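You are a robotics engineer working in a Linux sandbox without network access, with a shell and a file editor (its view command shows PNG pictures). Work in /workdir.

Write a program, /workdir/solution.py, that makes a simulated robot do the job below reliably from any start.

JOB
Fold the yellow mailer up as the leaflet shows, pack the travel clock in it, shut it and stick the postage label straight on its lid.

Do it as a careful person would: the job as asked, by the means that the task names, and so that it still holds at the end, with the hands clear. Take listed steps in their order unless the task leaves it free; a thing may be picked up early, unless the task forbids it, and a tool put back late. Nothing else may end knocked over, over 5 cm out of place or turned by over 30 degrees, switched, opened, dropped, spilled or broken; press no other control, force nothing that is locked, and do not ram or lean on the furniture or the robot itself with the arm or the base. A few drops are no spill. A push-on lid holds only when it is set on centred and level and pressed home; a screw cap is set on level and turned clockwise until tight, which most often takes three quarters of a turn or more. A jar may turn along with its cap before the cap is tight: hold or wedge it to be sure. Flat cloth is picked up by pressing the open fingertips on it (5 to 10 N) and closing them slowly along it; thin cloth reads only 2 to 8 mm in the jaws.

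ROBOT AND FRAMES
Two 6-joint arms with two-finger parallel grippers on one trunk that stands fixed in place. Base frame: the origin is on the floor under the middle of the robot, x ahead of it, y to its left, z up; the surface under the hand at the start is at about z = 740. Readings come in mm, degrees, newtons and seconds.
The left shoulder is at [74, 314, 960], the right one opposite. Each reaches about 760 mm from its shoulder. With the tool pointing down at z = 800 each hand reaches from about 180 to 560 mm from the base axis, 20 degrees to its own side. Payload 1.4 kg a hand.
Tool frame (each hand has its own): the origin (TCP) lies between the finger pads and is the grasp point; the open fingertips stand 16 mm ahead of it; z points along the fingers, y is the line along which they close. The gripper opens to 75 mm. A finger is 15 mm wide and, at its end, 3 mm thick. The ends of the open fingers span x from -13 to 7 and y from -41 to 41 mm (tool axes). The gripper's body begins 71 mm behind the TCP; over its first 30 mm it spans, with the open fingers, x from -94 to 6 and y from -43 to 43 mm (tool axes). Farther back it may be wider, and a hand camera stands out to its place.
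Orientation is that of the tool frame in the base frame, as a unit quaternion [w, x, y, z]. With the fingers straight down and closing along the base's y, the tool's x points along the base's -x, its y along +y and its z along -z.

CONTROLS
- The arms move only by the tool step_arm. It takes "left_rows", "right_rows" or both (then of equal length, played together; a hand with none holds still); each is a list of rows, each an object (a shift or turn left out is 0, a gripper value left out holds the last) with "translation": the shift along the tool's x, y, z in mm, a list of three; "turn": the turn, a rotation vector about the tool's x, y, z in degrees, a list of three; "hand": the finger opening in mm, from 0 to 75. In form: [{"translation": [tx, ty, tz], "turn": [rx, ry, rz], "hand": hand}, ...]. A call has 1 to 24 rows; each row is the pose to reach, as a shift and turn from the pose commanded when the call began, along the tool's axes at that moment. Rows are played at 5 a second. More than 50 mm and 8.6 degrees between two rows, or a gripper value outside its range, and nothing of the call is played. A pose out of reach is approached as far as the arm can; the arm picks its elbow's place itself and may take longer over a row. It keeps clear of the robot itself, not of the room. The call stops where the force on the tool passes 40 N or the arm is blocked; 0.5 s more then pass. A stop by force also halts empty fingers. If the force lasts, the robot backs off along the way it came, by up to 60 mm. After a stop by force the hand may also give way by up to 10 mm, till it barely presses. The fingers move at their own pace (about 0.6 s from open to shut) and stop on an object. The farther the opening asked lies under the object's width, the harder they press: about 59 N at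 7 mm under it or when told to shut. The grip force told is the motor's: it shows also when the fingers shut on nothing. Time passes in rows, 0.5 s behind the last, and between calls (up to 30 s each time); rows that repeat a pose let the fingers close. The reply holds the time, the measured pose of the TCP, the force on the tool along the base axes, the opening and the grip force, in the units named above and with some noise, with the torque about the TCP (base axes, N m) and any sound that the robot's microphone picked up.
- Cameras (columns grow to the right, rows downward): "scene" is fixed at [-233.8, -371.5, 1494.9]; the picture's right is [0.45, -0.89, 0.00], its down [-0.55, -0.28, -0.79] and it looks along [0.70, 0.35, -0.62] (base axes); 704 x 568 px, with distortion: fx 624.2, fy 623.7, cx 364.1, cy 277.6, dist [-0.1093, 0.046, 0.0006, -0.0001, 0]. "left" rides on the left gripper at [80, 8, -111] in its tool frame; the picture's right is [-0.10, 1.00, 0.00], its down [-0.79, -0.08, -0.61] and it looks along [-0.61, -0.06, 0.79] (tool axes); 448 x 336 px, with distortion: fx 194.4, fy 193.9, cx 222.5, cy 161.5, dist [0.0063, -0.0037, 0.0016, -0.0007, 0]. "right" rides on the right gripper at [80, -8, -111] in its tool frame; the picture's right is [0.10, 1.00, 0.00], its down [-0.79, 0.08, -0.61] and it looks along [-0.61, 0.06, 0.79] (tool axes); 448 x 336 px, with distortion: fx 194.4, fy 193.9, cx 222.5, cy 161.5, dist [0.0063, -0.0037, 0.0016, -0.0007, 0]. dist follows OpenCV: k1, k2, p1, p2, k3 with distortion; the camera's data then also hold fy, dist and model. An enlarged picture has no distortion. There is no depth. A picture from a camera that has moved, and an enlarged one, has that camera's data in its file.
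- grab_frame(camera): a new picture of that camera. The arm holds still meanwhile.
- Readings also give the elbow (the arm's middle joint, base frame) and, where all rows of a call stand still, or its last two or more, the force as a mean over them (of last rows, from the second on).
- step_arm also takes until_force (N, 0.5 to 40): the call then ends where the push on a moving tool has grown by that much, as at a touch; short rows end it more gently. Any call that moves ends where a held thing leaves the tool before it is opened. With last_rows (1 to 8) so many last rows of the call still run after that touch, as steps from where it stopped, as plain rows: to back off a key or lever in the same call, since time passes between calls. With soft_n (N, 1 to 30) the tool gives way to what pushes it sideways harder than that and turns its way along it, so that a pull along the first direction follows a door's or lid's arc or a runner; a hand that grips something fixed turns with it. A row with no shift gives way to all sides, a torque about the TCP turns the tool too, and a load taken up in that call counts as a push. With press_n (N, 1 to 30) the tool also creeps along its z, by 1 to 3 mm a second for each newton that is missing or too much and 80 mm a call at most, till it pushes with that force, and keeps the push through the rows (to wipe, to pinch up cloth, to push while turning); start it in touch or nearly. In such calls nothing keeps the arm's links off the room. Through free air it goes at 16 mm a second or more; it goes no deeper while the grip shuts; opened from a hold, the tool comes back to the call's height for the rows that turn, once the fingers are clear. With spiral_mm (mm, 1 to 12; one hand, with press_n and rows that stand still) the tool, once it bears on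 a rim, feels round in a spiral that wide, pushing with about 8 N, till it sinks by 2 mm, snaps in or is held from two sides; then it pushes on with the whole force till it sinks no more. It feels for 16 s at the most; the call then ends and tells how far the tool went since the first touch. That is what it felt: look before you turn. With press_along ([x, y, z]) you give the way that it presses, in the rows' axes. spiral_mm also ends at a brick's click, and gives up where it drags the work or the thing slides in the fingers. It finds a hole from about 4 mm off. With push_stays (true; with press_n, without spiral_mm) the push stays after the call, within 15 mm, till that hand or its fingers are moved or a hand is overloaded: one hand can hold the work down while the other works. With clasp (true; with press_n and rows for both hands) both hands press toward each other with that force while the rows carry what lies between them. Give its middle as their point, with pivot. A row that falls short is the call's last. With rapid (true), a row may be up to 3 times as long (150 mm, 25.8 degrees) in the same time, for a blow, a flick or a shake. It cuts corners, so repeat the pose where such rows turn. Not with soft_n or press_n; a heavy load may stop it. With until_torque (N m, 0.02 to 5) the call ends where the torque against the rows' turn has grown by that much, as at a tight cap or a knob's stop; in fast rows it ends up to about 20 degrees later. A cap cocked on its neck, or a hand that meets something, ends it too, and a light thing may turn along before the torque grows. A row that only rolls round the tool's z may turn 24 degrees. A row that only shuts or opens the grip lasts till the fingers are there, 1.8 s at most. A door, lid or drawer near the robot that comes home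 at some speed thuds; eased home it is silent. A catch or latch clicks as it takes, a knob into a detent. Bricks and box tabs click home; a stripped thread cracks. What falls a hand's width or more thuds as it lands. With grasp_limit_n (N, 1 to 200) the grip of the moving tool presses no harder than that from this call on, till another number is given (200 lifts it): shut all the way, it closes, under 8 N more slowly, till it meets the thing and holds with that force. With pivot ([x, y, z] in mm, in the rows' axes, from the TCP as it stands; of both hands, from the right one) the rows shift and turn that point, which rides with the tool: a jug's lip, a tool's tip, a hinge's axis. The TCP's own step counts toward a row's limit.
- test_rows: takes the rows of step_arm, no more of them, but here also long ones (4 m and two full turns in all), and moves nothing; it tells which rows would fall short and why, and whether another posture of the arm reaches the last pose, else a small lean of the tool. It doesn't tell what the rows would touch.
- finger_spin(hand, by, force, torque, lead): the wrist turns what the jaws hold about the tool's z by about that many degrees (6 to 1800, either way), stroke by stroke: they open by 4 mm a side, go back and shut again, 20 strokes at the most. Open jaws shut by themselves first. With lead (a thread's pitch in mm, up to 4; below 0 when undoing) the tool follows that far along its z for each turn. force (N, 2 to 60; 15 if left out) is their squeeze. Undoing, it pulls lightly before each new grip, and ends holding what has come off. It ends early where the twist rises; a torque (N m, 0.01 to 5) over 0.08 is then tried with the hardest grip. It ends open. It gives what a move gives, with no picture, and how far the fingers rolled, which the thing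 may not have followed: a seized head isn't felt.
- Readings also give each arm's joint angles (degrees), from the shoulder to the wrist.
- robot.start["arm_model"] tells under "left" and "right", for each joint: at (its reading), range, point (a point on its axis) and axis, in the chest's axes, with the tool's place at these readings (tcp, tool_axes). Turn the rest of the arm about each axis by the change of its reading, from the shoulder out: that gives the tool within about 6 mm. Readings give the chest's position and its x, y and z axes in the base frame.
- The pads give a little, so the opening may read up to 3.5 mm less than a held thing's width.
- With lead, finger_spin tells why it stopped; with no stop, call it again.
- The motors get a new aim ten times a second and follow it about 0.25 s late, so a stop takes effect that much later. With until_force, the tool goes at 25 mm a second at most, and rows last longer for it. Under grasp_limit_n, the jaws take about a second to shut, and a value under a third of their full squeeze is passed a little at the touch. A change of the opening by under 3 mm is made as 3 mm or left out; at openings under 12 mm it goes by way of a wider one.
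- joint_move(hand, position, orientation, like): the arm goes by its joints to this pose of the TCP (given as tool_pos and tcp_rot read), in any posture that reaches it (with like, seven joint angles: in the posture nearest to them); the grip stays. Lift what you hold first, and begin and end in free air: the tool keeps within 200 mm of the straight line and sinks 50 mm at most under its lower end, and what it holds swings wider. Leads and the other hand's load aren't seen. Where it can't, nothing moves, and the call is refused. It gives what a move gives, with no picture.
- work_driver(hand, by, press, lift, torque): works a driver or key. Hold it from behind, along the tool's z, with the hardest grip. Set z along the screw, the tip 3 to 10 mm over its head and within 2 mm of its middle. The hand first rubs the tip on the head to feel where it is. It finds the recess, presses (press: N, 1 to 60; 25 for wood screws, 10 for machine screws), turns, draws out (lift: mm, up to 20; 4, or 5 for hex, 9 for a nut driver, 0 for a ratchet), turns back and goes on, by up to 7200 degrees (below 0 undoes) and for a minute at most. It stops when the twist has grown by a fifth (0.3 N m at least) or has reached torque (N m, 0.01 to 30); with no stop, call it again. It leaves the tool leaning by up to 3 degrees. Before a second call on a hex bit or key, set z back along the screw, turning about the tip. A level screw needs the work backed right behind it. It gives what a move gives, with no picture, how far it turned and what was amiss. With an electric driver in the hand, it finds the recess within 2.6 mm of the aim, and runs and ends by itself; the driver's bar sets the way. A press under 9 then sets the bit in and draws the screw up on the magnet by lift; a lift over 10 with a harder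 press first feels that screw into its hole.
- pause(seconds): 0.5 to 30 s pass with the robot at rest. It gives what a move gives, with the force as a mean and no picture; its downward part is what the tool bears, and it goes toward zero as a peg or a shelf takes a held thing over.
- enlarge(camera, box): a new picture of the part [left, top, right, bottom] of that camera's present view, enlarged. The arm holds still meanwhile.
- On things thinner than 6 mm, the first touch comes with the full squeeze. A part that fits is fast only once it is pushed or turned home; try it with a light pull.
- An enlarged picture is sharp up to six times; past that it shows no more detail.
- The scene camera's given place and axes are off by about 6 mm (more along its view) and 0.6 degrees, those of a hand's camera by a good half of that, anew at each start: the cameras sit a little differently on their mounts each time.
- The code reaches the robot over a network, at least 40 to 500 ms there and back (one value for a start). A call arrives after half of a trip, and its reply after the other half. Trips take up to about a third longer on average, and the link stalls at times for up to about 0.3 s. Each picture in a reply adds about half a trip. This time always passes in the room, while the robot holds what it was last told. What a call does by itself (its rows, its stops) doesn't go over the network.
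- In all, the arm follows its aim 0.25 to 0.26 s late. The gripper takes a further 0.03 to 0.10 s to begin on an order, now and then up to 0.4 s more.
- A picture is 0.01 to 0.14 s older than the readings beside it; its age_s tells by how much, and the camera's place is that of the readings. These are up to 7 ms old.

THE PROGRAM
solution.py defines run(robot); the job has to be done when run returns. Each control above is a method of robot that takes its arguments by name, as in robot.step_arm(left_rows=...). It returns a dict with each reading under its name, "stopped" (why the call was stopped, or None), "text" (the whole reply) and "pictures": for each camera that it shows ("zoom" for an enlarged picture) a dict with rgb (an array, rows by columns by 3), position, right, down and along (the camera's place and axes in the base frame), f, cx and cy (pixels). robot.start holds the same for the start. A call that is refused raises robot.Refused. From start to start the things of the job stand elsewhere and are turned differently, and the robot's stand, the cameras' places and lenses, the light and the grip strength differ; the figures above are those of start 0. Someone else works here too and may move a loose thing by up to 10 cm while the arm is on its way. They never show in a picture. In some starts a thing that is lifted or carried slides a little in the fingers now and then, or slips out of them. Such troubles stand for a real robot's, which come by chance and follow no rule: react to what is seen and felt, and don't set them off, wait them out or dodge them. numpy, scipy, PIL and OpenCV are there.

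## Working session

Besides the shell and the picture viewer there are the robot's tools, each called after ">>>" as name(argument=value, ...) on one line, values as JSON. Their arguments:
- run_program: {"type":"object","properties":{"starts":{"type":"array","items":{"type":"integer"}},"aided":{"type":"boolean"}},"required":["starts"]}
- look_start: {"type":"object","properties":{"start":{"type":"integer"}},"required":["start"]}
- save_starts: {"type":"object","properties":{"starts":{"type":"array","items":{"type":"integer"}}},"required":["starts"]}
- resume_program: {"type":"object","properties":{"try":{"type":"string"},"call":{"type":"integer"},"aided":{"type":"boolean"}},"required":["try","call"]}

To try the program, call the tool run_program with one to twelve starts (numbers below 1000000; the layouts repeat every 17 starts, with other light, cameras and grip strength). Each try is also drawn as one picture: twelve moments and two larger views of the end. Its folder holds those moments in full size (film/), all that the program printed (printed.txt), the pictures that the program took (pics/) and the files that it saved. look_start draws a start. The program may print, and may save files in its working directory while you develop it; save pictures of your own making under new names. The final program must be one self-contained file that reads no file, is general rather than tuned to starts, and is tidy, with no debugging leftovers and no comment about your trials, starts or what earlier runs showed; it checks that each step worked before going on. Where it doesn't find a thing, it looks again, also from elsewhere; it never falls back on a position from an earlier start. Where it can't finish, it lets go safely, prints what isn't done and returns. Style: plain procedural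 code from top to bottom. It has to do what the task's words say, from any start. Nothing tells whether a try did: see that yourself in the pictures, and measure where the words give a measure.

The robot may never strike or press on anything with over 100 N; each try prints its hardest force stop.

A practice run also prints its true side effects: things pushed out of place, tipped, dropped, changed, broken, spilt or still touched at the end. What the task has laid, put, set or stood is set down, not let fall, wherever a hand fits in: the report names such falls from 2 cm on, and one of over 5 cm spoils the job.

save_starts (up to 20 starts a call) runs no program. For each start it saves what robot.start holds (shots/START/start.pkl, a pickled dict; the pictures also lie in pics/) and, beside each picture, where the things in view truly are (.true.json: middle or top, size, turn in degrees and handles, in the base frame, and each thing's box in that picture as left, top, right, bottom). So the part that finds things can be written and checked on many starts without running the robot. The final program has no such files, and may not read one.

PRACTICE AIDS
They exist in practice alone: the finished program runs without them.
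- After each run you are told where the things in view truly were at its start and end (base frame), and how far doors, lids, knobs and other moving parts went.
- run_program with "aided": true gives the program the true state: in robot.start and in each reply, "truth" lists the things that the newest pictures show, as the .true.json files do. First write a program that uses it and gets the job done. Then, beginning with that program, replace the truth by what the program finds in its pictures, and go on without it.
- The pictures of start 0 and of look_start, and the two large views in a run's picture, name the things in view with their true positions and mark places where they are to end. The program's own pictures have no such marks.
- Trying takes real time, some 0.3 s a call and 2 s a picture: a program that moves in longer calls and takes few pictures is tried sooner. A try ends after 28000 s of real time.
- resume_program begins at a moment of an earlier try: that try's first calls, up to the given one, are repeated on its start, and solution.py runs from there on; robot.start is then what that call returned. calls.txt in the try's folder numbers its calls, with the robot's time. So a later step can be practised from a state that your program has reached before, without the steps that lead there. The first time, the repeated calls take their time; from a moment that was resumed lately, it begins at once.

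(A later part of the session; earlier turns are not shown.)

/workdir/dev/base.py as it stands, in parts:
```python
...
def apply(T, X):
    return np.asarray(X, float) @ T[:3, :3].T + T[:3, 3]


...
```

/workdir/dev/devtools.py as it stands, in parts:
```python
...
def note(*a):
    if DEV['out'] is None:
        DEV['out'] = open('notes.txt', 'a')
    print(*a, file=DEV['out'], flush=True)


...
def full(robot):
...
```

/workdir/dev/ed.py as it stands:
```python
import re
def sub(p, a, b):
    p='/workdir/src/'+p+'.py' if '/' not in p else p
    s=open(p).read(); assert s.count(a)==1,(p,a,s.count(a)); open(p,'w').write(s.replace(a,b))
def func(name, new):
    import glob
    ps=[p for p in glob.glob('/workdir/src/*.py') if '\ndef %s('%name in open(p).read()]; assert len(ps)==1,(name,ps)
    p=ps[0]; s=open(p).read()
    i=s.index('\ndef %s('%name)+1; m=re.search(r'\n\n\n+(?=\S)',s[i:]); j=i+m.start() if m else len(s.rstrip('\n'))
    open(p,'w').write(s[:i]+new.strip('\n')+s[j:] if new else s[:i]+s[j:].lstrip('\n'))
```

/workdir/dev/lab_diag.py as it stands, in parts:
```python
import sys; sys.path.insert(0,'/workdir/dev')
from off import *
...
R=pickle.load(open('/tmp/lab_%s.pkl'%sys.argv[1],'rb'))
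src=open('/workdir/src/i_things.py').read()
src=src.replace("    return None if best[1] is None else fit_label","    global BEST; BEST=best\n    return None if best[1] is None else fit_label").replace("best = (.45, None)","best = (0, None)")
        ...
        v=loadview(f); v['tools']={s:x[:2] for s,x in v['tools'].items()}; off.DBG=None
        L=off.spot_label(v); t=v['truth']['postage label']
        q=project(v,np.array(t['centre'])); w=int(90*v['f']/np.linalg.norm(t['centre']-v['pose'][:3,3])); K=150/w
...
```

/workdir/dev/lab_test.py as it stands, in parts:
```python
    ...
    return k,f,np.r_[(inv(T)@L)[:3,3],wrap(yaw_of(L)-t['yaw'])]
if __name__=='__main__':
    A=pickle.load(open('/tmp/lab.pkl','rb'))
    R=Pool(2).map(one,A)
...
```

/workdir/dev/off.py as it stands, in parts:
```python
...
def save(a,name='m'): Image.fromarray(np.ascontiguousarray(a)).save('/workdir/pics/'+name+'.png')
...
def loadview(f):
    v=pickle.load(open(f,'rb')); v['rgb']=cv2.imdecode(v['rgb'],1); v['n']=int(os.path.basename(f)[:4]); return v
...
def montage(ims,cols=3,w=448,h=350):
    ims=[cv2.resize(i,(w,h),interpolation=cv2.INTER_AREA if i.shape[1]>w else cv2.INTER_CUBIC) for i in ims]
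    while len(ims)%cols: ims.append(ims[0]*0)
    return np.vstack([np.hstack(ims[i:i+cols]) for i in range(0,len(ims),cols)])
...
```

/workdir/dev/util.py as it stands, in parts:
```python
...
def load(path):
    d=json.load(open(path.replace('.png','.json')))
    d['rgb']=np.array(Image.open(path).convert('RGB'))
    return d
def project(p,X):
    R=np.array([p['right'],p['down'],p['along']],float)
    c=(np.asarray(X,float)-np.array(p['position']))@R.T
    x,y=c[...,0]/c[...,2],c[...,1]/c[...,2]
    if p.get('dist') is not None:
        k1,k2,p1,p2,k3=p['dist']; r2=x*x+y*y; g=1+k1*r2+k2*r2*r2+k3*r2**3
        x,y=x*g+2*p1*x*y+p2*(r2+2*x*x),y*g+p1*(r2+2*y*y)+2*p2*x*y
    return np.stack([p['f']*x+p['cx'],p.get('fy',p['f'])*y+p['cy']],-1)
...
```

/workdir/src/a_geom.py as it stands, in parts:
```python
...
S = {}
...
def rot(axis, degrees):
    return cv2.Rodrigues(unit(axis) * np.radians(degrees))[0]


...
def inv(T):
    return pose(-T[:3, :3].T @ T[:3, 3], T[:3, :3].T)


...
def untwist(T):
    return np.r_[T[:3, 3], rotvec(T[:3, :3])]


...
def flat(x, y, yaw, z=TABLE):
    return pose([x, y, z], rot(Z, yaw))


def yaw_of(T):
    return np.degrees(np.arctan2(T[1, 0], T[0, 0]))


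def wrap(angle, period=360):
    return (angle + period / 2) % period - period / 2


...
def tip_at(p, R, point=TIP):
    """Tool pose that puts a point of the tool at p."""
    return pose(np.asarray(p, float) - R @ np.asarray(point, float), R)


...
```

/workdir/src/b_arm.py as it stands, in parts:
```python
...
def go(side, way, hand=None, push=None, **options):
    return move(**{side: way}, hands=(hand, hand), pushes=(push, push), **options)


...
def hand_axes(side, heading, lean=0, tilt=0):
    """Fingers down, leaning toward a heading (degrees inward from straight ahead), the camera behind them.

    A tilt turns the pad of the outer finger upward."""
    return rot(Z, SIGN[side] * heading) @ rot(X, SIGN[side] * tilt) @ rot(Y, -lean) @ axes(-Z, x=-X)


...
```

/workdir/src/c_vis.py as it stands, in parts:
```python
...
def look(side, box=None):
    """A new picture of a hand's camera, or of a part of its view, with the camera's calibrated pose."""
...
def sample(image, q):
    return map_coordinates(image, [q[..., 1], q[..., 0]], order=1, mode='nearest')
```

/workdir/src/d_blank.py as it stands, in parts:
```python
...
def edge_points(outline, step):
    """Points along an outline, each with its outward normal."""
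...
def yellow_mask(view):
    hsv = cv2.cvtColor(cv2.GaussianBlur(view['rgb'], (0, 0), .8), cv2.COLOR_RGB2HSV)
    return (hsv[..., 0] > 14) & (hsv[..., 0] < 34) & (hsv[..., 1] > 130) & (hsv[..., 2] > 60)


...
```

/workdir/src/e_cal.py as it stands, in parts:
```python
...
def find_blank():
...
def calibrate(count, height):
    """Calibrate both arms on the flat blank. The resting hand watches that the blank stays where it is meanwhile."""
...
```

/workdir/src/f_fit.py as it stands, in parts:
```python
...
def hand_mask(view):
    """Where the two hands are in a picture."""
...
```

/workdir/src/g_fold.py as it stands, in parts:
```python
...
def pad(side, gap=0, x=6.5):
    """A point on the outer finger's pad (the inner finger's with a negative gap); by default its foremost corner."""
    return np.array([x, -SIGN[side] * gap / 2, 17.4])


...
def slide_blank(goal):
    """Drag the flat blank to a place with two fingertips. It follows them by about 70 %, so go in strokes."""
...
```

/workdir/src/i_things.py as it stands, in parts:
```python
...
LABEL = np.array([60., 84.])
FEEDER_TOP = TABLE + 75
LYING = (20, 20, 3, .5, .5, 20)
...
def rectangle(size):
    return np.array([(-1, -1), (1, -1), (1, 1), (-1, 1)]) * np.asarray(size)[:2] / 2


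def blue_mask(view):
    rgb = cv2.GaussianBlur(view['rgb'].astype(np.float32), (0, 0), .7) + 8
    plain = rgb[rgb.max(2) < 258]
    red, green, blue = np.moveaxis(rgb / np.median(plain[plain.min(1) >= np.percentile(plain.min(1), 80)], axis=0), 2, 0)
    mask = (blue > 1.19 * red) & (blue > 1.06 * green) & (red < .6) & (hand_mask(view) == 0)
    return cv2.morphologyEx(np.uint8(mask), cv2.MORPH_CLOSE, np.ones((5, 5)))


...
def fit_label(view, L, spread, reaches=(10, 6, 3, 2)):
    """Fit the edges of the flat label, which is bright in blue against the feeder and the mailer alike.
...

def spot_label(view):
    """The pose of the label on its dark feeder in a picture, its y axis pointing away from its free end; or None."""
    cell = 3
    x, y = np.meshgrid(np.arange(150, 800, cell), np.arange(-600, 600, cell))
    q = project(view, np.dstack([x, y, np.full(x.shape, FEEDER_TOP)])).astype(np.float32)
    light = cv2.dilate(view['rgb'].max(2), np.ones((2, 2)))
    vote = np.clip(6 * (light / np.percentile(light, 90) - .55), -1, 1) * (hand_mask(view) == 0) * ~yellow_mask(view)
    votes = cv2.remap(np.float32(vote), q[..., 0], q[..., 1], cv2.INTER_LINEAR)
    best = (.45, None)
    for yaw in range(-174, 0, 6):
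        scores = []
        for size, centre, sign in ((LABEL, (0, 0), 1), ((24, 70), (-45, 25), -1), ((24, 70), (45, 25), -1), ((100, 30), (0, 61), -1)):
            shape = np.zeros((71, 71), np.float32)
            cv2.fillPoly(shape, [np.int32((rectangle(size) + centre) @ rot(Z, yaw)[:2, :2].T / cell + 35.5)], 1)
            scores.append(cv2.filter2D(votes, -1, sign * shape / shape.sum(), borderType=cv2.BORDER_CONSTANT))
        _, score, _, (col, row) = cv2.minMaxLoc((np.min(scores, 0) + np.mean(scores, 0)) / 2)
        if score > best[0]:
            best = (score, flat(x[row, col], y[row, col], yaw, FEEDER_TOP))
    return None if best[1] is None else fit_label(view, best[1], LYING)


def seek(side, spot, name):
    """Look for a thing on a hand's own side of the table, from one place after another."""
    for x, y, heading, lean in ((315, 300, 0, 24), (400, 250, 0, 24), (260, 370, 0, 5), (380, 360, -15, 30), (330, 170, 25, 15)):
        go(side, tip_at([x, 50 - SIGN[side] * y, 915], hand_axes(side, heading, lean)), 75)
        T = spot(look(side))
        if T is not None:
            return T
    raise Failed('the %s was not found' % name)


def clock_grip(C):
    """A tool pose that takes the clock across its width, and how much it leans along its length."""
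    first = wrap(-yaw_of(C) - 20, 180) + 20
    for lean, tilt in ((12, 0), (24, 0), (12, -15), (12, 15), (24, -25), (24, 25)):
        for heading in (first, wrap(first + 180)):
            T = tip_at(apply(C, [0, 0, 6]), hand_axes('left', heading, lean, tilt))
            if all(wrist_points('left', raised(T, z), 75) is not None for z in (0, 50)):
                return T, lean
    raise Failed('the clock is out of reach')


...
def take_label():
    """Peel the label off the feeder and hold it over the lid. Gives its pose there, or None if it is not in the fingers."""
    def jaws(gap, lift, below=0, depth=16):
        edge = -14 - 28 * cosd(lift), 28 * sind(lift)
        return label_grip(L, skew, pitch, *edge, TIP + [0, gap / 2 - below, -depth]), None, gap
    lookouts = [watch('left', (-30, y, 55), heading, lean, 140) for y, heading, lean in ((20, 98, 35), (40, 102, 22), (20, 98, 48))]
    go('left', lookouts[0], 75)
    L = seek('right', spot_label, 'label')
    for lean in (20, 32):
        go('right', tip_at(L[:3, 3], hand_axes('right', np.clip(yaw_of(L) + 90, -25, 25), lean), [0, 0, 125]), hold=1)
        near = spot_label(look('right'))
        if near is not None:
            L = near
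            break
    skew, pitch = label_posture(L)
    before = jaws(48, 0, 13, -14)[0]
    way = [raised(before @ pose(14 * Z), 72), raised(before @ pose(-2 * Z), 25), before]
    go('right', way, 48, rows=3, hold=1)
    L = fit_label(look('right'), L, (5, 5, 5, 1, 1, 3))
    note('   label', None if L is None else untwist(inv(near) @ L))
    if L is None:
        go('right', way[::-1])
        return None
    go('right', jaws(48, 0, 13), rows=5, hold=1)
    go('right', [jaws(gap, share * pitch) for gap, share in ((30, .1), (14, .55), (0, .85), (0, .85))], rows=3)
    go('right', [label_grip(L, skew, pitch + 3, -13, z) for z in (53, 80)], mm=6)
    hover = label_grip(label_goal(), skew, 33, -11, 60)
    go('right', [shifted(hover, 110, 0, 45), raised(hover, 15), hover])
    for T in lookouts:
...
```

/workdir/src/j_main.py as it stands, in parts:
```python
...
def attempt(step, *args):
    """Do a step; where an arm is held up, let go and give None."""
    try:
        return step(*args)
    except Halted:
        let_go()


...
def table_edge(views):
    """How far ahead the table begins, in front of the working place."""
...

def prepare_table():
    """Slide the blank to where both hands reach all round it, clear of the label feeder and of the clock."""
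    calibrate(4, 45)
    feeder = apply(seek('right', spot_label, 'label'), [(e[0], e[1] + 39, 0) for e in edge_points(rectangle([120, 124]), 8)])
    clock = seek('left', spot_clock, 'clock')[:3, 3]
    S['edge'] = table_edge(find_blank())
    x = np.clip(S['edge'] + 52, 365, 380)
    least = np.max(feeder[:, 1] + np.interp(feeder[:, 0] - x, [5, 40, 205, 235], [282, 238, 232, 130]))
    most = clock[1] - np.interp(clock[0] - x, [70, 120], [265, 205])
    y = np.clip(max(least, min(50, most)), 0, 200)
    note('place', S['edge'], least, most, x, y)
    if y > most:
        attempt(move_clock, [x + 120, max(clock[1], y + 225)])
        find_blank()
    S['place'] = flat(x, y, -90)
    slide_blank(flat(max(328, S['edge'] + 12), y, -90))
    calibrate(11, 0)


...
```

View /workdir/pics/m.png

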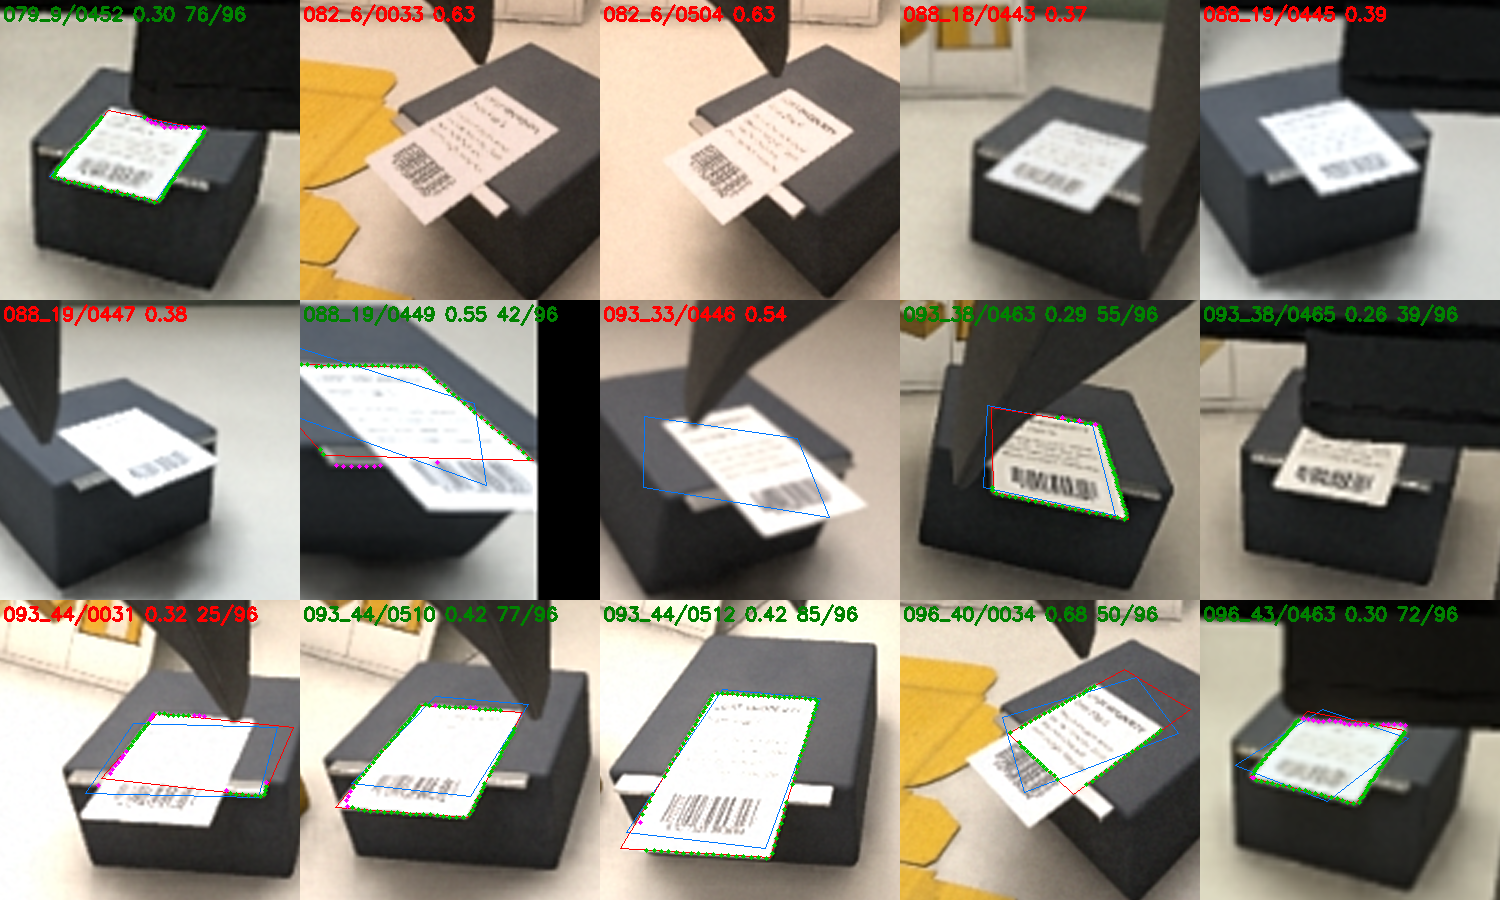

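```bash
cd /workdir && cp -r src src_bak7 && grep -n "def edge_points" -A14 src/*.py | cut -d- -f3-; python3 - <<'E'
import sys; sys.path.insert(0,'dev')
from ed import *
func('spot_label','''def spot_label(view):
    """The pose of the label on its dark feeder in a picture, its y axis pointing away from its free end; or None."""
    def on_feeder(L):
        u, v, _ = np.moveaxis(apply(inv(L), level), 2, 0)
        inside = np.maximum(np.abs(u) - LABEL[0] / 2, np.abs(v) - LABEL[1] / 2)
        label, feeder = inside < -5, (inside > 7) & (inside < 20) & (v > 0)
        return (seen[label].mean() > .9 and seen[feeder].mean() > .5
                and np.percentile(light[label & seen], 10) > np.percentile(light[feeder & seen], 95) + .25)
    cell = 2
    x, y = np.meshgrid(np.arange(150, 800, cell), np.arange(-600, 300, cell))
    level = np.dstack([x, y, np.full(x.shape, FEEDER_TOP)])
    q = project(view, level)
    seen = sample(np.pad(hand_mask(view), 1, constant_values=1), q + 1) == 0
    light = cv2.morphologyEx(np.log(10 + sample(np.float32(view['rgb'].max(2)), q)), cv2.MORPH_CLOSE, np.ones((13, 13)))
    slopes = np.array(np.gradient(cv2.GaussianBlur(light, (0, 0), 1)))[::-1]
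    slopes *= seen / (np.hypot(*slopes) + .1)
    edges, guesses = np.array(edge_points(rectangle(LABEL), 3)), []
    for yaw in range(-176, 0, 4):
        turn, shape = rot(Z, yaw)[:2, :2], np.zeros((2, 61, 61), np.float32)
        cols, rows = np.int32(turn @ edges[:, :2].T / cell + 30.5)
        shape[:, rows, cols] = -turn @ edges[:, 2:].T
        _, score, _, (col, row) = cv2.minMaxLoc(sum(cv2.filter2D(slope, -1, part) for slope, part in zip(slopes, shape)))
        guesses.append((score, x[row, col], y[row, col], yaw))
    for _, *guess in sorted(guesses, reverse=True)[:8]:
        L = fit_label(view, flat(*guess, FEEDER_TOP), LYING, (4, 3, 2))
        if L is not None and on_feeder(L):
            return L
    return None
''')
E
cat > dev/lab_test2.py <<'E'
import sys,re; sys.path.insert(0,'/workdir/dev')
from off import *
from multiprocessing import Pool
def one(a):
    k,f=a; v=loadview(f); t=v['truth'].get('postage label'); v['tools']={s:x[:2] for s,x in v['tools'].items()}
    L=spot_label(v)
    if t is None: return k,f,None if L is None else np.full(4,999.)
    T=flat(*t['centre'][:2],t['yaw'],t['centre'][2])
    return k,f,None if L is None else np.r_[(inv(T)@L)[:3,3],wrap(yaw_of(L)-t['yaw'])]
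if __name__=='__main__':
    A=[a for a in pickle.load(open('/tmp/lab.pkl','rb')) if a[0] in ('first','seek','near')]
    old={f:e for k,f,e in pickle.load(open('/tmp/lab_old.pkl','rb'))}
    R=Pool(2).map(one,A); nm=lambda f:f[14:].replace('/views','')[:-10]
    print('none',[(k[0]+':'+nm(f)+('' if old[f] is None else '(was ok)')) for k,f,e in R if e is None])
    for k,f,e in R:
        if e is not None and (not isinstance(old[f],np.ndarray) or np.abs(e-old[f]).max()>2): print(k,nm(f),e.round(),None if old[f] is None else old[f].round())
    pickle.dump(R,open('/tmp/lab_new.pkl','wb'))
E
time OMP_NUM_THREADS=1 python3 dev/lab_test2.py
```

```text
src/d_blank.py:51:def edge_points(outline, step):
    """Points along an outline, each with its outward normal."""
    outline = np.array(outline, float)
    points = []
    for a, b in zip(outline, np.roll(outline, -1, 0)):
        length = np.linalg.norm(b - a)
        count = int(length / step + .3) if length > 7 else 0
        points += [[*(a + (b - a) * (k + .5) / count), (b - a)[1] / length, (a - b)[0] / length] for k in range(count)]
    return points


def blank_rim():
    rim = np.array([e for p in PANELS.values() for e in edge_points(p[3], 5)
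                    if not any(on_blank(e[0] + d * e[2], e[1] + d * e[3]) for d in (2, 5))])
    return np.c_[rim[:, :2], np.full(len(rim), CARD)], np.c_[rim[:, 2:], np.zeros(len(rim))]
none ['f:079_start0/0032(was ok)', 'f:079_start1/0033', 'f:079_start12/0031(was ok)', 'f:079_start7/0031(was ok)', 'n:079_start7/0435(was ok)', 'f:079_start9/0031', 's:079_start9/0448', 's:079_start9/0450', 'n:079_start9/0452', 'n:081_start0/0446(was ok)', 'f:082_start1/0033', 's:082_start1/0527', 's:082_start1/0529(was ok)', 'n:082_start1/0531(was ok)', 'f:082_start2/0031', 's:082_start2/0428', 's:082_start2/0430', 's:082_start2/0432', 's:082_start2/0434(was ok)', 'n:082_start2/0436(was ok)', 'f:082_start3/0033(was ok)', 's:082_start3/0425(was ok)', 'n:082_start3/0427(was ok)', 'f:082_start4/0031', 'n:082_start5/0484(was ok)', 'f:082_start6/0033', 's:082_start6/0504', 's:082_start6/0506(was ok)', 'n:082_start6/0508(was ok)', 'f:084_start11/0031(was ok)', 's:084_start11/0433(was ok)', 'n:084_start11/0435(was ok)', 'n:084_start14/0445(was ok)', 'f:084_start15/0031(was ok)', 'n:084_start15/0478(was ok)', 'f:084_start16/0032', 'n:084_start16/0452(was ok)', 'f:084_start8/0031(was ok)', 's:084_start8/0453(was ok)', 'n:084_start8/0455(was ok)', 'n:087_start17/0497(was ok)', 'f:087_start21/0031', 's:087_start21/0445', 'f:087_start24/0031(was ok)', 'n:087_start24/0449(was ok)', 'f:087_start26/0031', 's:087_start26/0443', 's:087_start26/0445', 'n:087_start26/0449(was ok)', 'n:087_start29/0491(was ok)', 'f:088_start18/0032', 's:088_start18/0443', 's:088_start18/0445(was ok)', 'n:088_start18/0447(was ok)', 'f:088_start19/0031', 's:088_start19/0441', 's:088_start19/0443', 's:088_start19/0445', 's:088_start19/0447', 's:088_start19/0449(was ok)', 'n:088_start19/0451(was ok)', 'f:088_start20/0032(was ok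)', 's:088_start20/0437(was ok)', 'n:088_start20/0439(was ok)', 's:088_start22/0581(was ok)', 'n:088_start22/0583(was ok)', 'f:088_start34/0032(was ok)', 'n:088_start34/0440(was ok)', 'f:088_start46/0031(was ok)', 'n:088_start46/0438(was ok)', 'f:093_start25/0031(was ok)', 's:093_start25/0460(was ok)', 'n:093_start25/0462(was ok)', 'f:093_start33/0031', 's:093_start33/0446', 's:093_start33/0448(was ok)', 'n:093_start33/0450(was ok)', 'f:093_start38/0032', 's:093_start38/0461', 's:093_start38/0463', 's:093_start38/0465', 'f:093_start43/0031', 's:093_start43/0524', 's:093_start43/0526', 's:093_start43/0528', 's:093_start43/0530(was ok)', 'n:093_start43/0532(was ok)', 'f:093_start44/0031', 's:093_start44/0510', 's:093_start44/0514', 's:093_start44/0516', 'f:096_start40/0034(was ok)', 'f:096_start43/0031', 's:096_start43/0459', 's:096_start43/0461', 's:096_start43/0463', 's:096_start43/0465(was ok)', 'n:096_start43/0467(was ok)', 'n:096_start47/0495(was ok)', 'f:096_start58/0031(was ok)', 's:096_start58/0465(was ok)', 'n:096_start58/0467(was ok)', 'f:096_start60/0031']
seek 087_start21/0447 [ -0. -11.   2.   0.] None
seek 087_start26/0441 [-7. -8.  0.  2.] None
seek 093_start44/0512 [ -2. -10.   4.  -0.] None
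real	2m6.720s
user	3m59.932s
sys	0m1.509s
```

```bash
cd /workdir && python3 - <<'E'
import sys; sys.path.insert(0,'dev')
from ed import *
sub('i_things',"np.ones((13, 13))","np.ones((5, 5))")
sub('i_things',"np.percentile(light[label & seen], 10)","np.percentile(light[label & seen & (v > -16)], 10)")
E
sed -i "s/print('none',\[(k\[0\]+':'+nm(f)+('' if old\[f\] is None else '(was ok)')) for k,f,e in R if e is None\])/print('none',*[nm(f).replace('start','')+('' if old[f] is None else '!') for k,f,e in R if e is None])/" dev/lab_test2.py
time OMP_NUM_THREADS=1 python3 dev/lab_test2.py
```

```text
none 079_12/0031! 079_9/0450 082_1/0529! 082_2/0031 082_2/0428 082_2/0430 082_2/0432 082_2/0434! 082_4/0031 084_15/0031! 084_16/0032 084_8/0031! 087_21/0031 087_21/0445 087_26/0031 087_26/0443 087_26/0445 088_18/0032 088_18/0445! 088_19/0031 088_19/0441 088_19/0443 088_46/0031! 093_33/0031 093_38/0032 093_38/0461 093_38/0463 093_38/0465 093_43/0031 093_43/0524 093_43/0526 093_43/0528 093_44/0510 093_44/0514 093_44/0516 096_43/0031 096_43/0459 096_43/0461 096_60/0031
first 079_start1/0033 [11. -0.  3. -1.] None
first 079_start9/0031 [0. 2. 0. 1.] None
seek 079_start9/0448 [ -5. -11.   0.   1.] None
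near 079_start9/0452 [ -7. -10.   2.   2.] None
first 082_start1/0033 [10. -0.  3. -0.] None
seek 082_start1/0527 [ 15. -10.   1.  -1.] None
first 082_start6/0033 [ 4.  8.  2. -0.] None
seek 082_start6/0504 [ 4.  6.  2. -1.] None
seek 087_start21/0447 [ -0. -11.   2.   0.] None
seek 087_start26/0441 [-7. -8.  0.  2.] None
seek 088_start18/0443 [ 17. -12.   3.  -1.] None
seek 088_start19/0445 [-6.  3.  4.  0.] None
seek 088_start19/0447 [-8.  1.  4.  1.] None
seek 088_start19/0449 [-5.  9.  2.  1.] [-13.  25.   0.  91.]
seek 093_start33/0446 [ -6. -11.   3.  -1.] None
first 093_start44/0031 [ 21. -14.   4.  -0.] None
seek 093_start44/0512 [ -2. -10.   4.  -0.] None
first 096_start40/0034 [ 5.  9.  1. -1.] [ 5. 33.  1. -1.]
seek 096_start43/0463 [ -7. -13.   2.   2.] None
real	1m37.961s
user	3m3.983s
sys	0m1.372s
```

```bash
cd /workdir && cat > dev/lab_diag.py <<'E'
import sys; sys.path.insert(0,'/workdir/dev')
from off import *
import off
R=pickle.load(open('/tmp/lab_new.pkl','rb'))
src=open('/workdir/src/i_things.py').read()
src=src.replace("        return (seen[label]","        DBG.append((L,seen[label].mean(),seen[feeder].mean(),np.percentile(light[label & (v > -16)], 10)-np.percentile(light[feeder], 95)))\n        return (seen[label]")
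exec(src,vars(off))
ims=[]
for k,f,e in R:
    if any(s in f.replace('/views','').replace('start','') for s in sys.argv[1:]):
        v=loadview(f); v['tools']={s:x[:2] for s,x in v['tools'].items()}; off.DBG=[]
        L=off.spot_label(v); t=v['truth']['postage label']
        q=project(v,np.array(t['centre'])); w=int(90*v['f']/np.linalg.norm(t['centre']-v['pose'][:3,3])); K=125/w
        A=np.array([[K,0,125-K*q[0]],[0,K,125-K*q[1]]]); im=cv2.warpAffine(v['rgb'],A,(250,250),flags=cv2.INTER_CUBIC)
        h=cv2.warpAffine(hand_mask(v),A,(250,250)); cv2.polylines(im,cv2.findContours(h,1,1)[0],True,(0,200,0))
        P=lambda p:np.int32((project(v,p)-q)*K+125)
        rect=np.c_[rectangle(LABEL),np.zeros(4)]; txt=''
        if off.DBG:
            cv2.polylines(im,[P(apply(off.DBG[0][0],rect))],True,(255,0,0),1); txt='%.2f %.2f %.2f'%off.DBG[0][1:]
        im=im[::-1,::-1].copy(); cv2.putText(im,f[14:].replace('/views','').replace('start','')[:-10]+' '+txt,(3,20),0,.5,(255,0,0) if L is None else (0,130,0),1); ims.append(im)
save(montage(ims,5,250,250))
E
python3 dev/lab_diag.py 079_12/0031 082_1/0529 082_2/0432 082_2/0434 084_15/0031 084_8/0031 088_18/0445 088_46/0031 093_44/0510 087_26/0445
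```

```text
(no output)
```

View /workdir/pics/m.png

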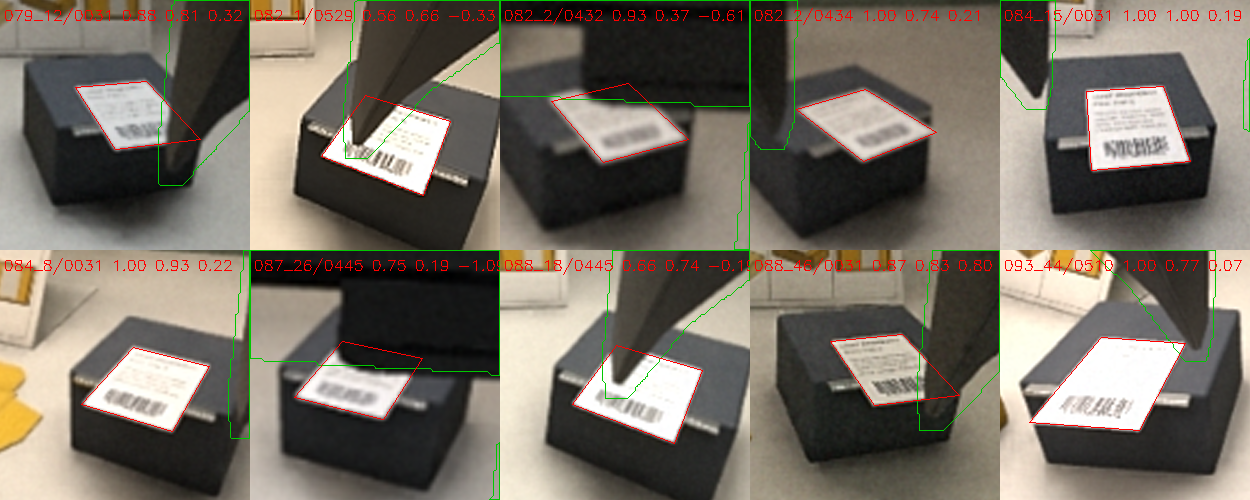

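```bash
cd /workdir && python3 - <<'E'
import sys; sys.path.insert(0,'dev')
from ed import *
sub('i_things',"label, feeder = inside < -5, (inside > 7) & (inside < 20) & (v > 0)","label, feeder = (inside < -5) & (v > -16), (inside > 6) & (inside < 16) & (v > 4)")
sub('i_things',"""        return (seen[label].mean() > .9 and seen[feeder].mean() > .5
                and np.percentile(light[label & seen & (v > -16)], 10) > np.percentile(light[feeder & seen], 95) + .25)""",
"""        return (seen[label].mean() > .6 and seen[feeder].mean() > .35
                and np.percentile(light[label & seen], 10) > np.percentile(light[feeder & seen], 85) + .3)""")
E
OMP_NUM_THREADS=1 python3 dev/lab_test2.py | grep -vE "079_start1/0033|079_start9|082_start1/0033|082_start1/0527|082_start6|088_start19/044[579]|096_start40"
cat > dev/lab_false.py <<'E'
import sys,random; sys.path.insert(0,'/workdir/dev')
from off import *
from multiprocessing import Pool
def one(f):
    v=loadview(f); t=v['truth'].get('postage label'); v['tools']={s:x[:2] for s,x in v['tools'].items()}
    if v['rgb'].shape[1]!=448 or v.get('dist') is None: return None
    L=spot_label(v)
    if L is None: return 0
    if t is None or np.linalg.norm(L[:3,3]-t['centre'])>35 or abs(wrap(yaw_of(L)-t['yaw']))>8: return f,L[:3,3].round(),round(yaw_of(L)),t and (t['centre'],t['yaw'])
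    return 1
if __name__=='__main__':
    fs=[f for f in glob.glob('/workdir/runs/0[89]*/views/*right.pkl') if int(os.path.basename(f)[:4])>33]; random.seed(1); random.shuffle(fs)
    R=Pool(2).map(one,fs[:250]+glob.glob('/workdir/runs/096_start40/views/07*right.pkl'))
    print(R.count(None),R.count(0),R.count(1)); [print(r) for r in R if isinstance(r,tuple)]
E
OMP_NUM_THREADS=1 python3 dev/lab_false.py
```

```text
none 079_9/0450 082_1/0529! 082_2/0031 082_2/0428 082_2/0430 082_2/0434! 082_4/0031 087_21/0445 087_26/0031 087_26/0443 087_26/0445 088_18/0032 088_19/0441 088_19/0443 093_33/0031 093_38/0461 093_43/0031 093_43/0526 093_44/0510 093_44/0514 096_43/0461
seek 082_start2/0432 [-4.  4.  3.  1.] None
first 084_start16/0032 [ 9. 15.  3. -1.] None
first 087_start21/0031 [-0. 11.  0.  0.] None
seek 087_start21/0447 [ -0. -11.   2.   0.] None
seek 087_start26/0441 [-7. -8.  0.  2.] None
seek 088_start18/0443 [ 17. -12.   3.  -1.] None
seek 088_start18/0445 [ 24. -21.  -0.  89.] [ 14. -11.   3.  -1.]
first 088_start19/0031 [ 1.  9.  3. -1.] None
seek 093_start33/0446 [ -6. -11.   3.  -1.] None
first 093_start38/0032 [-5. 21.  0.  0.] None
seek 093_start38/0463 [ -1. -10.   2.   0.] None
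seek 093_start38/0465 [ 11. -19.  -0.  91.] None
seek 093_start43/0524 [-8. -8.  0.  2.] None
seek 093_start43/0528 [ -7. -12.   2.   2.] None
first 093_start44/0031 [ 21. -14.   4.  -0.] None
seek 093_start44/0512 [ -2. -10.   4.  -0.] None
seek 093_start44/0516 [-3. -3.  1.  0.] None
first 096_start43/0031 [-2. -2.  0.  1.] None
seek 096_start43/0459 [ -7. -10.   0.   2.] None
seek 096_start43/0463 [ -7. -13.   2.   2.] None
first 096_start60/0031 [-6.  3.  0.  2.] None
11 180 58
('/workdir/runs/093_start44/views/0267_right.pkl', array([330., 124., 820.]), 179, ([411.0, -120.0, 815.0], -87.0))
('/workdir/runs/088_start18/views/0240_right.pkl', array([341., -17., 820.]), 0, ([548.0, -281.0, 815.0], -116.0))
('/workdir/runs/084_start13/views/0341_right.pkl', array([766., -26., 815.]), -81, ([390.0, -255.0, 815.0], -78.0))
('/workdir/runs/084_start13/views/0284_right.pkl', array([344.,   6., 819.]), 177, ([390.0, -255.0, 815.0], -78.0))
('/workdir/runs/096_start40/views/0706_right.pkl', array([341.,   6., 815.]), -179, ([310.0, -106.0, 740.0], -115.0))
```

```bash
cd /workdir && python3 - <<'E'
import sys; sys.path.insert(0,'dev')
from ed import *
sub('i_things',"np.pad(hand_mask(view), 1,","np.pad(hand_mask(view) | yellow_mask(view), 1,")
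E
cat > dev/lab_stat.py <<'E'
import sys,random; sys.path.insert(0,'/workdir/dev')
from off import *
import off
from multiprocessing import Pool
src=open('/workdir/src/i_things.py').read()
src=src.replace("        return (seen[label]","        DBG.append((L,seen[inside<0].mean(),seen[feeder].mean(),*[np.percentile(np.r_[light[label & seen],0], a)-np.percentile(np.r_[light[feeder&seen],0], b) for a,b in ((10,85),(20,70),(50,50))])); return False\n        return (seen[label]")
exec(src,vars(off))
def one(f):
    v=loadview(f); t=v['truth'].get('postage label'); v['tools']={s:x[:2] for s,x in v['tools'].items()}
    if v['rgb'].shape[1]!=448 or v.get('dist') is None: return []
    off.DBG=[]; off.spot_label(v); out=[]
    for i,d in enumerate(off.DBG):
        L=d[0]; good=not(t is None or np.linalg.norm(L[:3,3]-t['centre'])>32 or abs(wrap(yaw_of(L)-t['yaw']))>6)
        out.append((good,f[14:].replace('/views','').replace('start','')[:-10],i,np.array(d[1:]),np.r_[L[:2,3],yaw_of(L)].round()))
        if good: break
    return out
if __name__=='__main__':
    A=[a[1] for a in pickle.load(open('/tmp/lab.pkl','rb')) if a[0] in ('first','seek','near')]
    fs=[f for f in glob.glob('/workdir/runs/0[89]*/views/*right.pkl') if int(os.path.basename(f)[:4])>33]; random.seed(1); random.shuffle(fs)
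    R=sum(Pool(2).map(one,A+fs[:120]+glob.glob('/workdir/runs/096_start40/views/07*right.pkl')),[])
    pickle.dump(R,open('/tmp/lab_stat.pkl','wb'))
    G=[r for r in R if r[0] and r[3][0]>.75]; B=[r for r in R if not r[0] and r[3][0]>.55 and r[3][1]>.3]
    print(len(G),np.percentile([r[3] for r in G],[0,2,5,20,50],axis=0), 'not first',sum(r[2]>0 for r in G))
    for r in sorted(G,key=lambda r:r[3][3])[:5]: print(r)
    for r in sorted(B,key=lambda r:-r[3][3])[:12]: print(r)
E
OMP_NUM_THREADS=1 python3 dev/lab_stat.py
```

```text
148 [[ 0.75  0.22 -0.    0.32  0.68]
 [ 0.78  0.44  0.25  0.54  0.71]
 [ 0.85  0.53  0.38  0.68  0.77]
 [ 0.96  0.76  0.7   0.81  0.85]
 [ 1.    1.    0.85  0.88  0.93]] not first 0
(True, '082_4/0037', 0, array([ 1.  ,  1.  , -0.  ,  0.32,  0.84]), array([ 585., -328., -100.]))
(True, '082_2/0434', 0, array([1.  , 0.77, 0.21, 0.46, 0.78]), array([ 551., -313.,  -60.]))
(True, '088_19/0441', 0, array([0.8 , 0.91, 0.28, 0.54, 0.7 ]), array([ 552., -314.,  -60.]))
(True, '088_18/0032', 0, array([0.99, 0.61, 0.25, 0.54, 0.82]), array([ 542., -291., -116.]))
(True, '093_44/0510', 0, array([0.99, 0.73, 0.2 , 0.59, 0.71]), array([ 400., -123.,  -87.]))
(False, '088_19/0101', 2, array([1.  , 0.98, 0.2 , 0.66, 0.7 ]), array([451.,  92.,   0.]))
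(False, '088_19/0101', 3, array([1.  , 0.98, 0.2 , 0.66, 0.7 ]), array([451.,  92.,   0.]))
(False, '088_19/0101', 5, array([1.  , 0.98, 0.2 , 0.66, 0.7 ]), array([451.,  92.,   0.]))
(False, '088_19/0101', 0, array([1.  , 0.96, 0.21, 0.62, 0.69]), array([451.,  88.,  -0.]))
(False, '084_11/0357', 0, array([0.78, 0.54, 0.13, 0.22, 0.45]), array([318.,  -4., -90.]))
(False, '084_11/0357', 1, array([0.78, 0.54, 0.13, 0.22, 0.45]), array([318.,  -4., -90.]))
(False, '084_11/0357', 2, array([0.78, 0.54, 0.13, 0.22, 0.45]), array([318.,  -4., -90.]))
(False, '084_11/0357', 3, array([0.78, 0.54, 0.13, 0.22, 0.45]), array([318.,  -4., -90.]))
(False, '084_11/0357', 4, array([0.78, 0.54, 0.13, 0.22, 0.45]), array([318.,  -4., -90.]))
(False, '082_2/0428', 1, array([ 1.  ,  0.51, -0.1 ,  0.02,  0.91]), array([ 320., -145.,    1.]))
(False, '082_2/0428', 0, array([ 1.  ,  0.88, -0.03, -0.  ,  0.04]), array([ 320., -145., -179.]))
(False, '088_19/0101', 4, array([ 1.  ,  0.64, -0.03, -0.02,  0.04]), array([451.,  88., 180.]))
```

```bash
cd /workdir && python3 - <<'E'
import sys; sys.path.insert(0,'dev')
from ed import *
sub('i_things',"""        return (seen[label].mean() > .6 and seen[feeder].mean() > .35
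                and np.percentile(light[label & seen], 10) > np.percentile(light[feeder & seen], 85) + .3)""",
"""        return (seen[inside < 0].mean() > .8 and seen[feeder].mean() > .4
                and np.percentile(light[label & seen], 20) > np.percentile(light[feeder & seen], 70) + .42)""")
sub('i_things',"range(-176, 0, 4)","range(-164, -15, 4)")
sub('i_things',"sorted(guesses, reverse=True)[:8]","sorted(guesses, reverse=True)[:6]")
sub('i_things',"(380, 360, -15, 30), (330, 170, 25, 15)):","(380, 360, -15, 30), (330, 170, 25, 15),\n                                (440, 340, 0, 24), (290, 225, 0, 15)):")
E
OMP_NUM_THREADS=1 python3 dev/lab_test2.py | grep -E "^none|\] \[|9[0-9]\.\]|8[0-9]\.\]"; OMP_NUM_THREADS=1 python3 dev/lab_false.py; for f in runs/08[2-8]*/notes.txt runs/09*/notes.txt; do python3 - $f <<'E'
import sys,re
N=open(sys.argv[1]).read().split('== press_lid')[0]
w=[(m[1],m[2]) for m in re.finditer(r'^(#\d+).*?(!r(?:label|feeder)=\d+(?: !rfeeder=\d+)?)',N,re.M)]
if w and 'start40' not in sys.argv[1]: print(sys.argv[1][5:-10],w[:6])
E
done
```

```text
none 079_9/0450 082_1/0529! 082_2/0031 082_2/0428 082_2/0430 082_2/0432 082_4/0031 084_16/0032 087_21/0031 087_21/0445 087_26/0031 087_26/0443 087_26/0445 088_18/0445! 088_19/0031 088_19/0443 093_33/0031 093_38/0032 093_38/0461 093_38/0463 093_43/0031 093_43/0524 093_43/0526 093_43/0528 093_44/0514 093_44/0516 096_43/0031 096_43/0459 096_43/0461 096_60/0031
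seek 088_start19/0449 [-5.  9.  2.  1.] [-13.  25.   0.  91.]
seek 093_start38/0465 [ 11. -19.  -0.  91.] None
first 096_start40/0034 [ 5.  9.  1. -1.] [ 5. 33.  1. -1.]
11 185 57
('/workdir/runs/088_start19/views/0101_right.pkl', array([451.,  92., 813.]), 0, ([553.0, -321.0, 815.0], -61.0))
082_start3 [('#208', '!rfeeder=0'), ('#209', '!rfeeder=3'), ('#277', '!rfeeder=2'), ('#278', '!rfeeder=1'), ('#279', '!rfeeder=9')]
082_start5 [('#221', '!rfeeder=4'), ('#223', '!rfeeder=7'), ('#296', '!rfeeder=5'), ('#297', '!rfeeder=9')]
082_start6 [('#206', '!rlabel=1 !rfeeder=0'), ('#208', '!rfeeder=0'), ('#281', '!rfeeder=1'), ('#282', '!rfeeder=3')]
084_start11 [('#149', '!rfeeder=5'), ('#150', '!rfeeder=5'), ('#216', '!rfeeder=0')]
084_start13 [('#256', '!rfeeder=0'), ('#258', '!rfeeder=3'), ('#346', '!rfeeder=10'), ('#347', '!rfeeder=8'), ('#348', '!rfeeder=1'), ('#349', '!rfeeder=3')]
084_start14 [('#209', '!rlabel=8 !rfeeder=0'), ('#211', '!rfeeder=3'), ('#227', '!rlabel=8 !rfeeder=0'), ('#228', '!rfeeder=2'), ('#298', '!rfeeder=0'), ('#299', '!rfeeder=0')]
084_start15 [('#222', '!rfeeder=6'), ('#224', '!rfeeder=10'), ('#227', '!rfeeder=0'), ('#312', '!rfeeder=0'), ('#313', '!rfeeder=0'), ('#314', '!rfeeder=0')]
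084_start8 [('#223', '!rfeeder=1'), ('#308', '!rfeeder=8'), ('#309', '!rfeeder=7')]
087_start24 [('#215', '!rfeeder=7'), ('#303', '!rfeeder=10'), ('#304', '!rfeeder=8'), ('#305', '!rfeeder=8')]
087_start27 [('#116', '!rfeeder=5'), ('#118', '!rfeeder=3'), ('#316', '!rfeeder=1'), ('#317', '!rfeeder=3')]
088_start20 [('#210', '!rfeeder=6'), ('#211', '!rfeeder=10'), ('#293', '!rfeeder=10'), ('#294', '!rfeeder=8')]
088_start22 [('#256', '!rfeeder=4'), ('#258', '!rfeeder=8'), ('#431', '!rfeeder=10'), ('#432', '!rfeeder=8'), ('#433', '!rfeeder=5'), ('#434', '!rfeeder=9')]
093_start25 [('#143', '!rfeeder=9'), ('#292', '!rfeeder=8'), ('#293', '!rfeeder=7')]
093_start30 [('#243', '!rfeeder=3'), ('#245', '!rfeeder=6'), ('#333', '!rfeeder=8')]
093_start44 [('#117', '!rfeeder=5'), ('#119', '!rfeeder=3'), ('#239', '!rlabel=8'), ('#327', '!rfeeder=10'), ('#328', '!rfeeder=8'), ('#329', '!rfeeder=0')]
096_start30 [('#214', '!rfeeder=1'), ('#216', '!rfeeder=4'), ('#305', '!rfeeder=7')]
096_start47 [('#239', '!rfeeder=1'), ('#241', '!rfeeder=6'), ('#330', '!rfeeder=8')]
096_start58 [('#217', '!rfeeder=9')]
```

```bash
cd /workdir && python3 - <<'E'
import sys; sys.path.insert(0,'dev')
from ed import *
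sub('i_things','''def clock_grip(C):''','''def find_label():
    """Find the label from afar, then take its pose from close by."""
    def spot_closer(view):
        far = spot_label(view)
        for lean in () if far is None else (20, 32):
            go('right', tip_at(far[:3, 3], hand_axes('right', np.clip(yaw_of(far) + 90, -25, 25), lean), [0, 0, 125]), hold=1)
            near = spot_label(look('right'))
            if near is not None:
                return near
        return None
    return seek('right', spot_closer, 'label')


def clock_grip(C):''')
sub('i_things','''    L = seek('right', spot_label, 'label')
    for lean in (20, 32):
        go('right', tip_at(L[:3, 3], hand_axes('right', np.clip(yaw_of(L) + 90, -25, 25), lean), [0, 0, 125]), hold=1)
        near = spot_label(look('right'))
        if near is not None:
            L = near
            break
''','''    L = find_label()
''')
sub('i_things',"""    note('   label', None if L is None else untwist(inv(near) @ L))\n""","")
func('prepare_table','''def choose_place():
    """Choose where both hands reach all round the mailer, clear of the label feeder. A clock in the way is set aside."""
    feeder = apply(find_label(), [(e[0], e[1] + 39, 0) for e in edge_points(rectangle([120, 124]), 8)])
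    clock = seek('left', spot_clock, 'clock')[:3, 3]
    x = np.clip(S['edge'] + 52, 365, 380)
    least = np.max(feeder[:, 1] + np.interp(feeder[:, 0] - x, [5, 40, 205, 235], [294, 250, 244, 140]))
    most = clock[1] - np.interp(clock[0] - x, [70, 120], [265, 205])
    y = np.clip(max(least, min(50, most)), 0, 200)
    note('place', S['edge'], least, most, x, y)
    if y > most + 8:
        attempt(move_clock, [x + 120, max(clock[1], y + 230)])
    S['place'] = flat(x, y, -90)


def prepare_table():
    """Calibrate the arms roughly, slide the blank near the working place, and calibrate them finely there."""
    calibrate(4, 45)
    S['edge'] = table_edge(find_blank())
    choose_place()
    find_blank()
    slide_blank(flat(max(328, S['edge'] + 12), S['place'][1, 3], -90))
    calibrate(11, 0)
    choose_place()
''')
E
cat src/e_cal.py | sed -n '/^def find_blank/,$p'; cat dev/x.py; cat mk
```

```text
def find_blank():
    for heading in (40, 10, 70):
        move(lookout('left', heading), lookout('right', heading), hands=(75, 75))
        for side in SIDES:
            learn_lag(side)
        views = [look(side) for side in SIDES]
        rough = search_blank(views)
        for view in views:
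            fit = fit_blank(view, rough) if rough is not None else None
            if fit:
                T = view['pose'] @ fit[0]
                S['M'] = flat(T[0, 3], T[1, 3], yaw_of(T))
                note('found', S['M'][:2, 3], round(yaw_of(T), 1))
                return views
    raise Failed('the flat mailer was not found')


def tour(side, count, height):
    """Look at the flat blank from several postures of one arm. Gives the pictures and sightings of the fingertips."""
    views, tips = [], []
    middle = flat(*np.clip(S['M'][:2, 3], [345, 20], [385, 130]), -90) @ inv(S['M'])
    for x, y, z, *posture in [(100, 0, 100, 45, 28, 0), (80, 0, 50, 0, 30, 15), (60, 40, 55, 25, 0, 0), (45, 20, 40, 90, 34, 0),
                              (40, 0, 60, 90, 34, 25), (45, 120, 50, 90, 35, 0), (90, 100, 60, 5, 20, 20), (150, 10, 55, 0, 5, 10),
                              (130, 0, 45, 75, 30, -10), (70, 40, 95, 90, 50, 0), (30, 30, 70, 90, 32, -35)][:count]:
        go(side, middle @ at(side, (x, y, z + height), *posture), hold=1)
        learn_lag(side)
        views.append(look(side))
        if len(tips) < 2:
            tips += filter(None, [sight_fingertips(side)])
    go(side, lookout(side))
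    return views, tips


def sight_blank(view):
    """The arm's readings for a picture, the blank's pose before its camera and the weights of that pose; or None."""
    fit = fit_blank({**view, 'pose': eye(view['name'], view['read'])}, S['M'])
    for tilt in ((5, 0), (-5, 0), (0, 5), (0, -5)):
        fit = fit or fit_blank({**view, 'pose': view['pose'] @ twist([0, 0, 0, *tilt, 0])}, S['M'])
    slack = np.diag([.4, .4, .3, .08, .08, .08]) ** 2
    return fit and (view['read'], fit[0], np.linalg.cholesky(np.linalg.inv(fit[1] + slack)).T)


def calibrate(count, height):
    """Calibrate both arms on the flat blank. The resting hand watches that the blank stays where it is meanwhile."""
    for _ in range(4):
        find_blank()
        views, tips, still = {}, {}, True
        for side in SIDES:
            before = look(OTHER[side])
            views[side], tips[side] = tour(side, count, height)
            after = look(OTHER[side])
            changed = (yellow_mask(before) != yellow_mask(after)) & (hand_mask(before) + hand_mask(after) == 0)
            still = still and cv2.erode(np.uint8(changed), np.ones((3, 3))).sum() < .02 * yellow_mask(before).sum()
        for _ in range(2 * still):
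            sights = {side: list(filter(None, map(sight_blank, views[side]))) for side in SIDES}
            note('sights', [(len(sights[side]), len(tips[side])) for side in SIDES])
            fit_calibration(sights, tips)
            if all(len(sights[side]) >= .75 * count and tips[side] for side in SIDES):
                return
    raise Failed('the arms could not be calibrated')


def run(robot):
    dev_begin(robot,('093_start43','202'))
    DEV['point'] = {s: pad(s) for s in SIDES}; DEV['step']=.7
    side='left'; wall='front'
    def stance(a, load=1, r=39, wider=0):
        gap, breaking, posture = 32 + wider, 2.6, (88, np.interp(a, [0, 80], [20, 44]), np.interp(a, [60, 120], [tilt, -12]))
        T = inv(S['M']) @ on_panel(name, SIGN[side] * (84.9 + r), np.interp(a, [0, 70], [64, 70]) * way, -2, {name: a})
        force = load * np.interp(a, [0, 12, 30, 60, 130], [0, breaking, breaking, 1.2, 1.5])
        return shifted(at(side, own(side, (*T[:2, 3], max(T[2, 3], 11))), *posture, pad(side, -gap, 3)), *off), force * T[:3, 2], gap
    name, way = '%s %s ear' % (side, wall), -1
    def tell(*a):
        r=S['reply']; note('>>', *a, r['left_force'], r['left_joint angles'], r['left_tool_pos'], (r['stopped'] or '')[:75])
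    hold_box('right')
    for off, tilt, mm in [((0,0,0),-27,22)]*2+[((0,0,8),-27,22)]*2+[((0,0,8),-27,35),((0,-8,15),-27,35)]+[((0,0,0),-20,22)]*2+[((0,0,0),-27,10)]*2+[((0,0,0),-27,22)]:
        go(side, at(side, (150, -25, 105), 50, 20)); anchor()
        first = stance(-14, 0, 63, 20); last = stance(-21, 0, 42, 20)
        try:
            go(side, [(raised(first[0], 60), *first[1:]), first, last], mm=mm)
            tell(off, tilt, mm)
        except Halted:
            tell(off, tilt, mm)
            settle(side)
        go(side, [raised(first[0], 10), raised(first[0], 60)], mm=15)
#!/bin/bash
cd /workdir; cat src/[a-y]_*.py dev/devtools.py dev/${1:-x}.py > solution.py; python3 -c "import solution"; date
```

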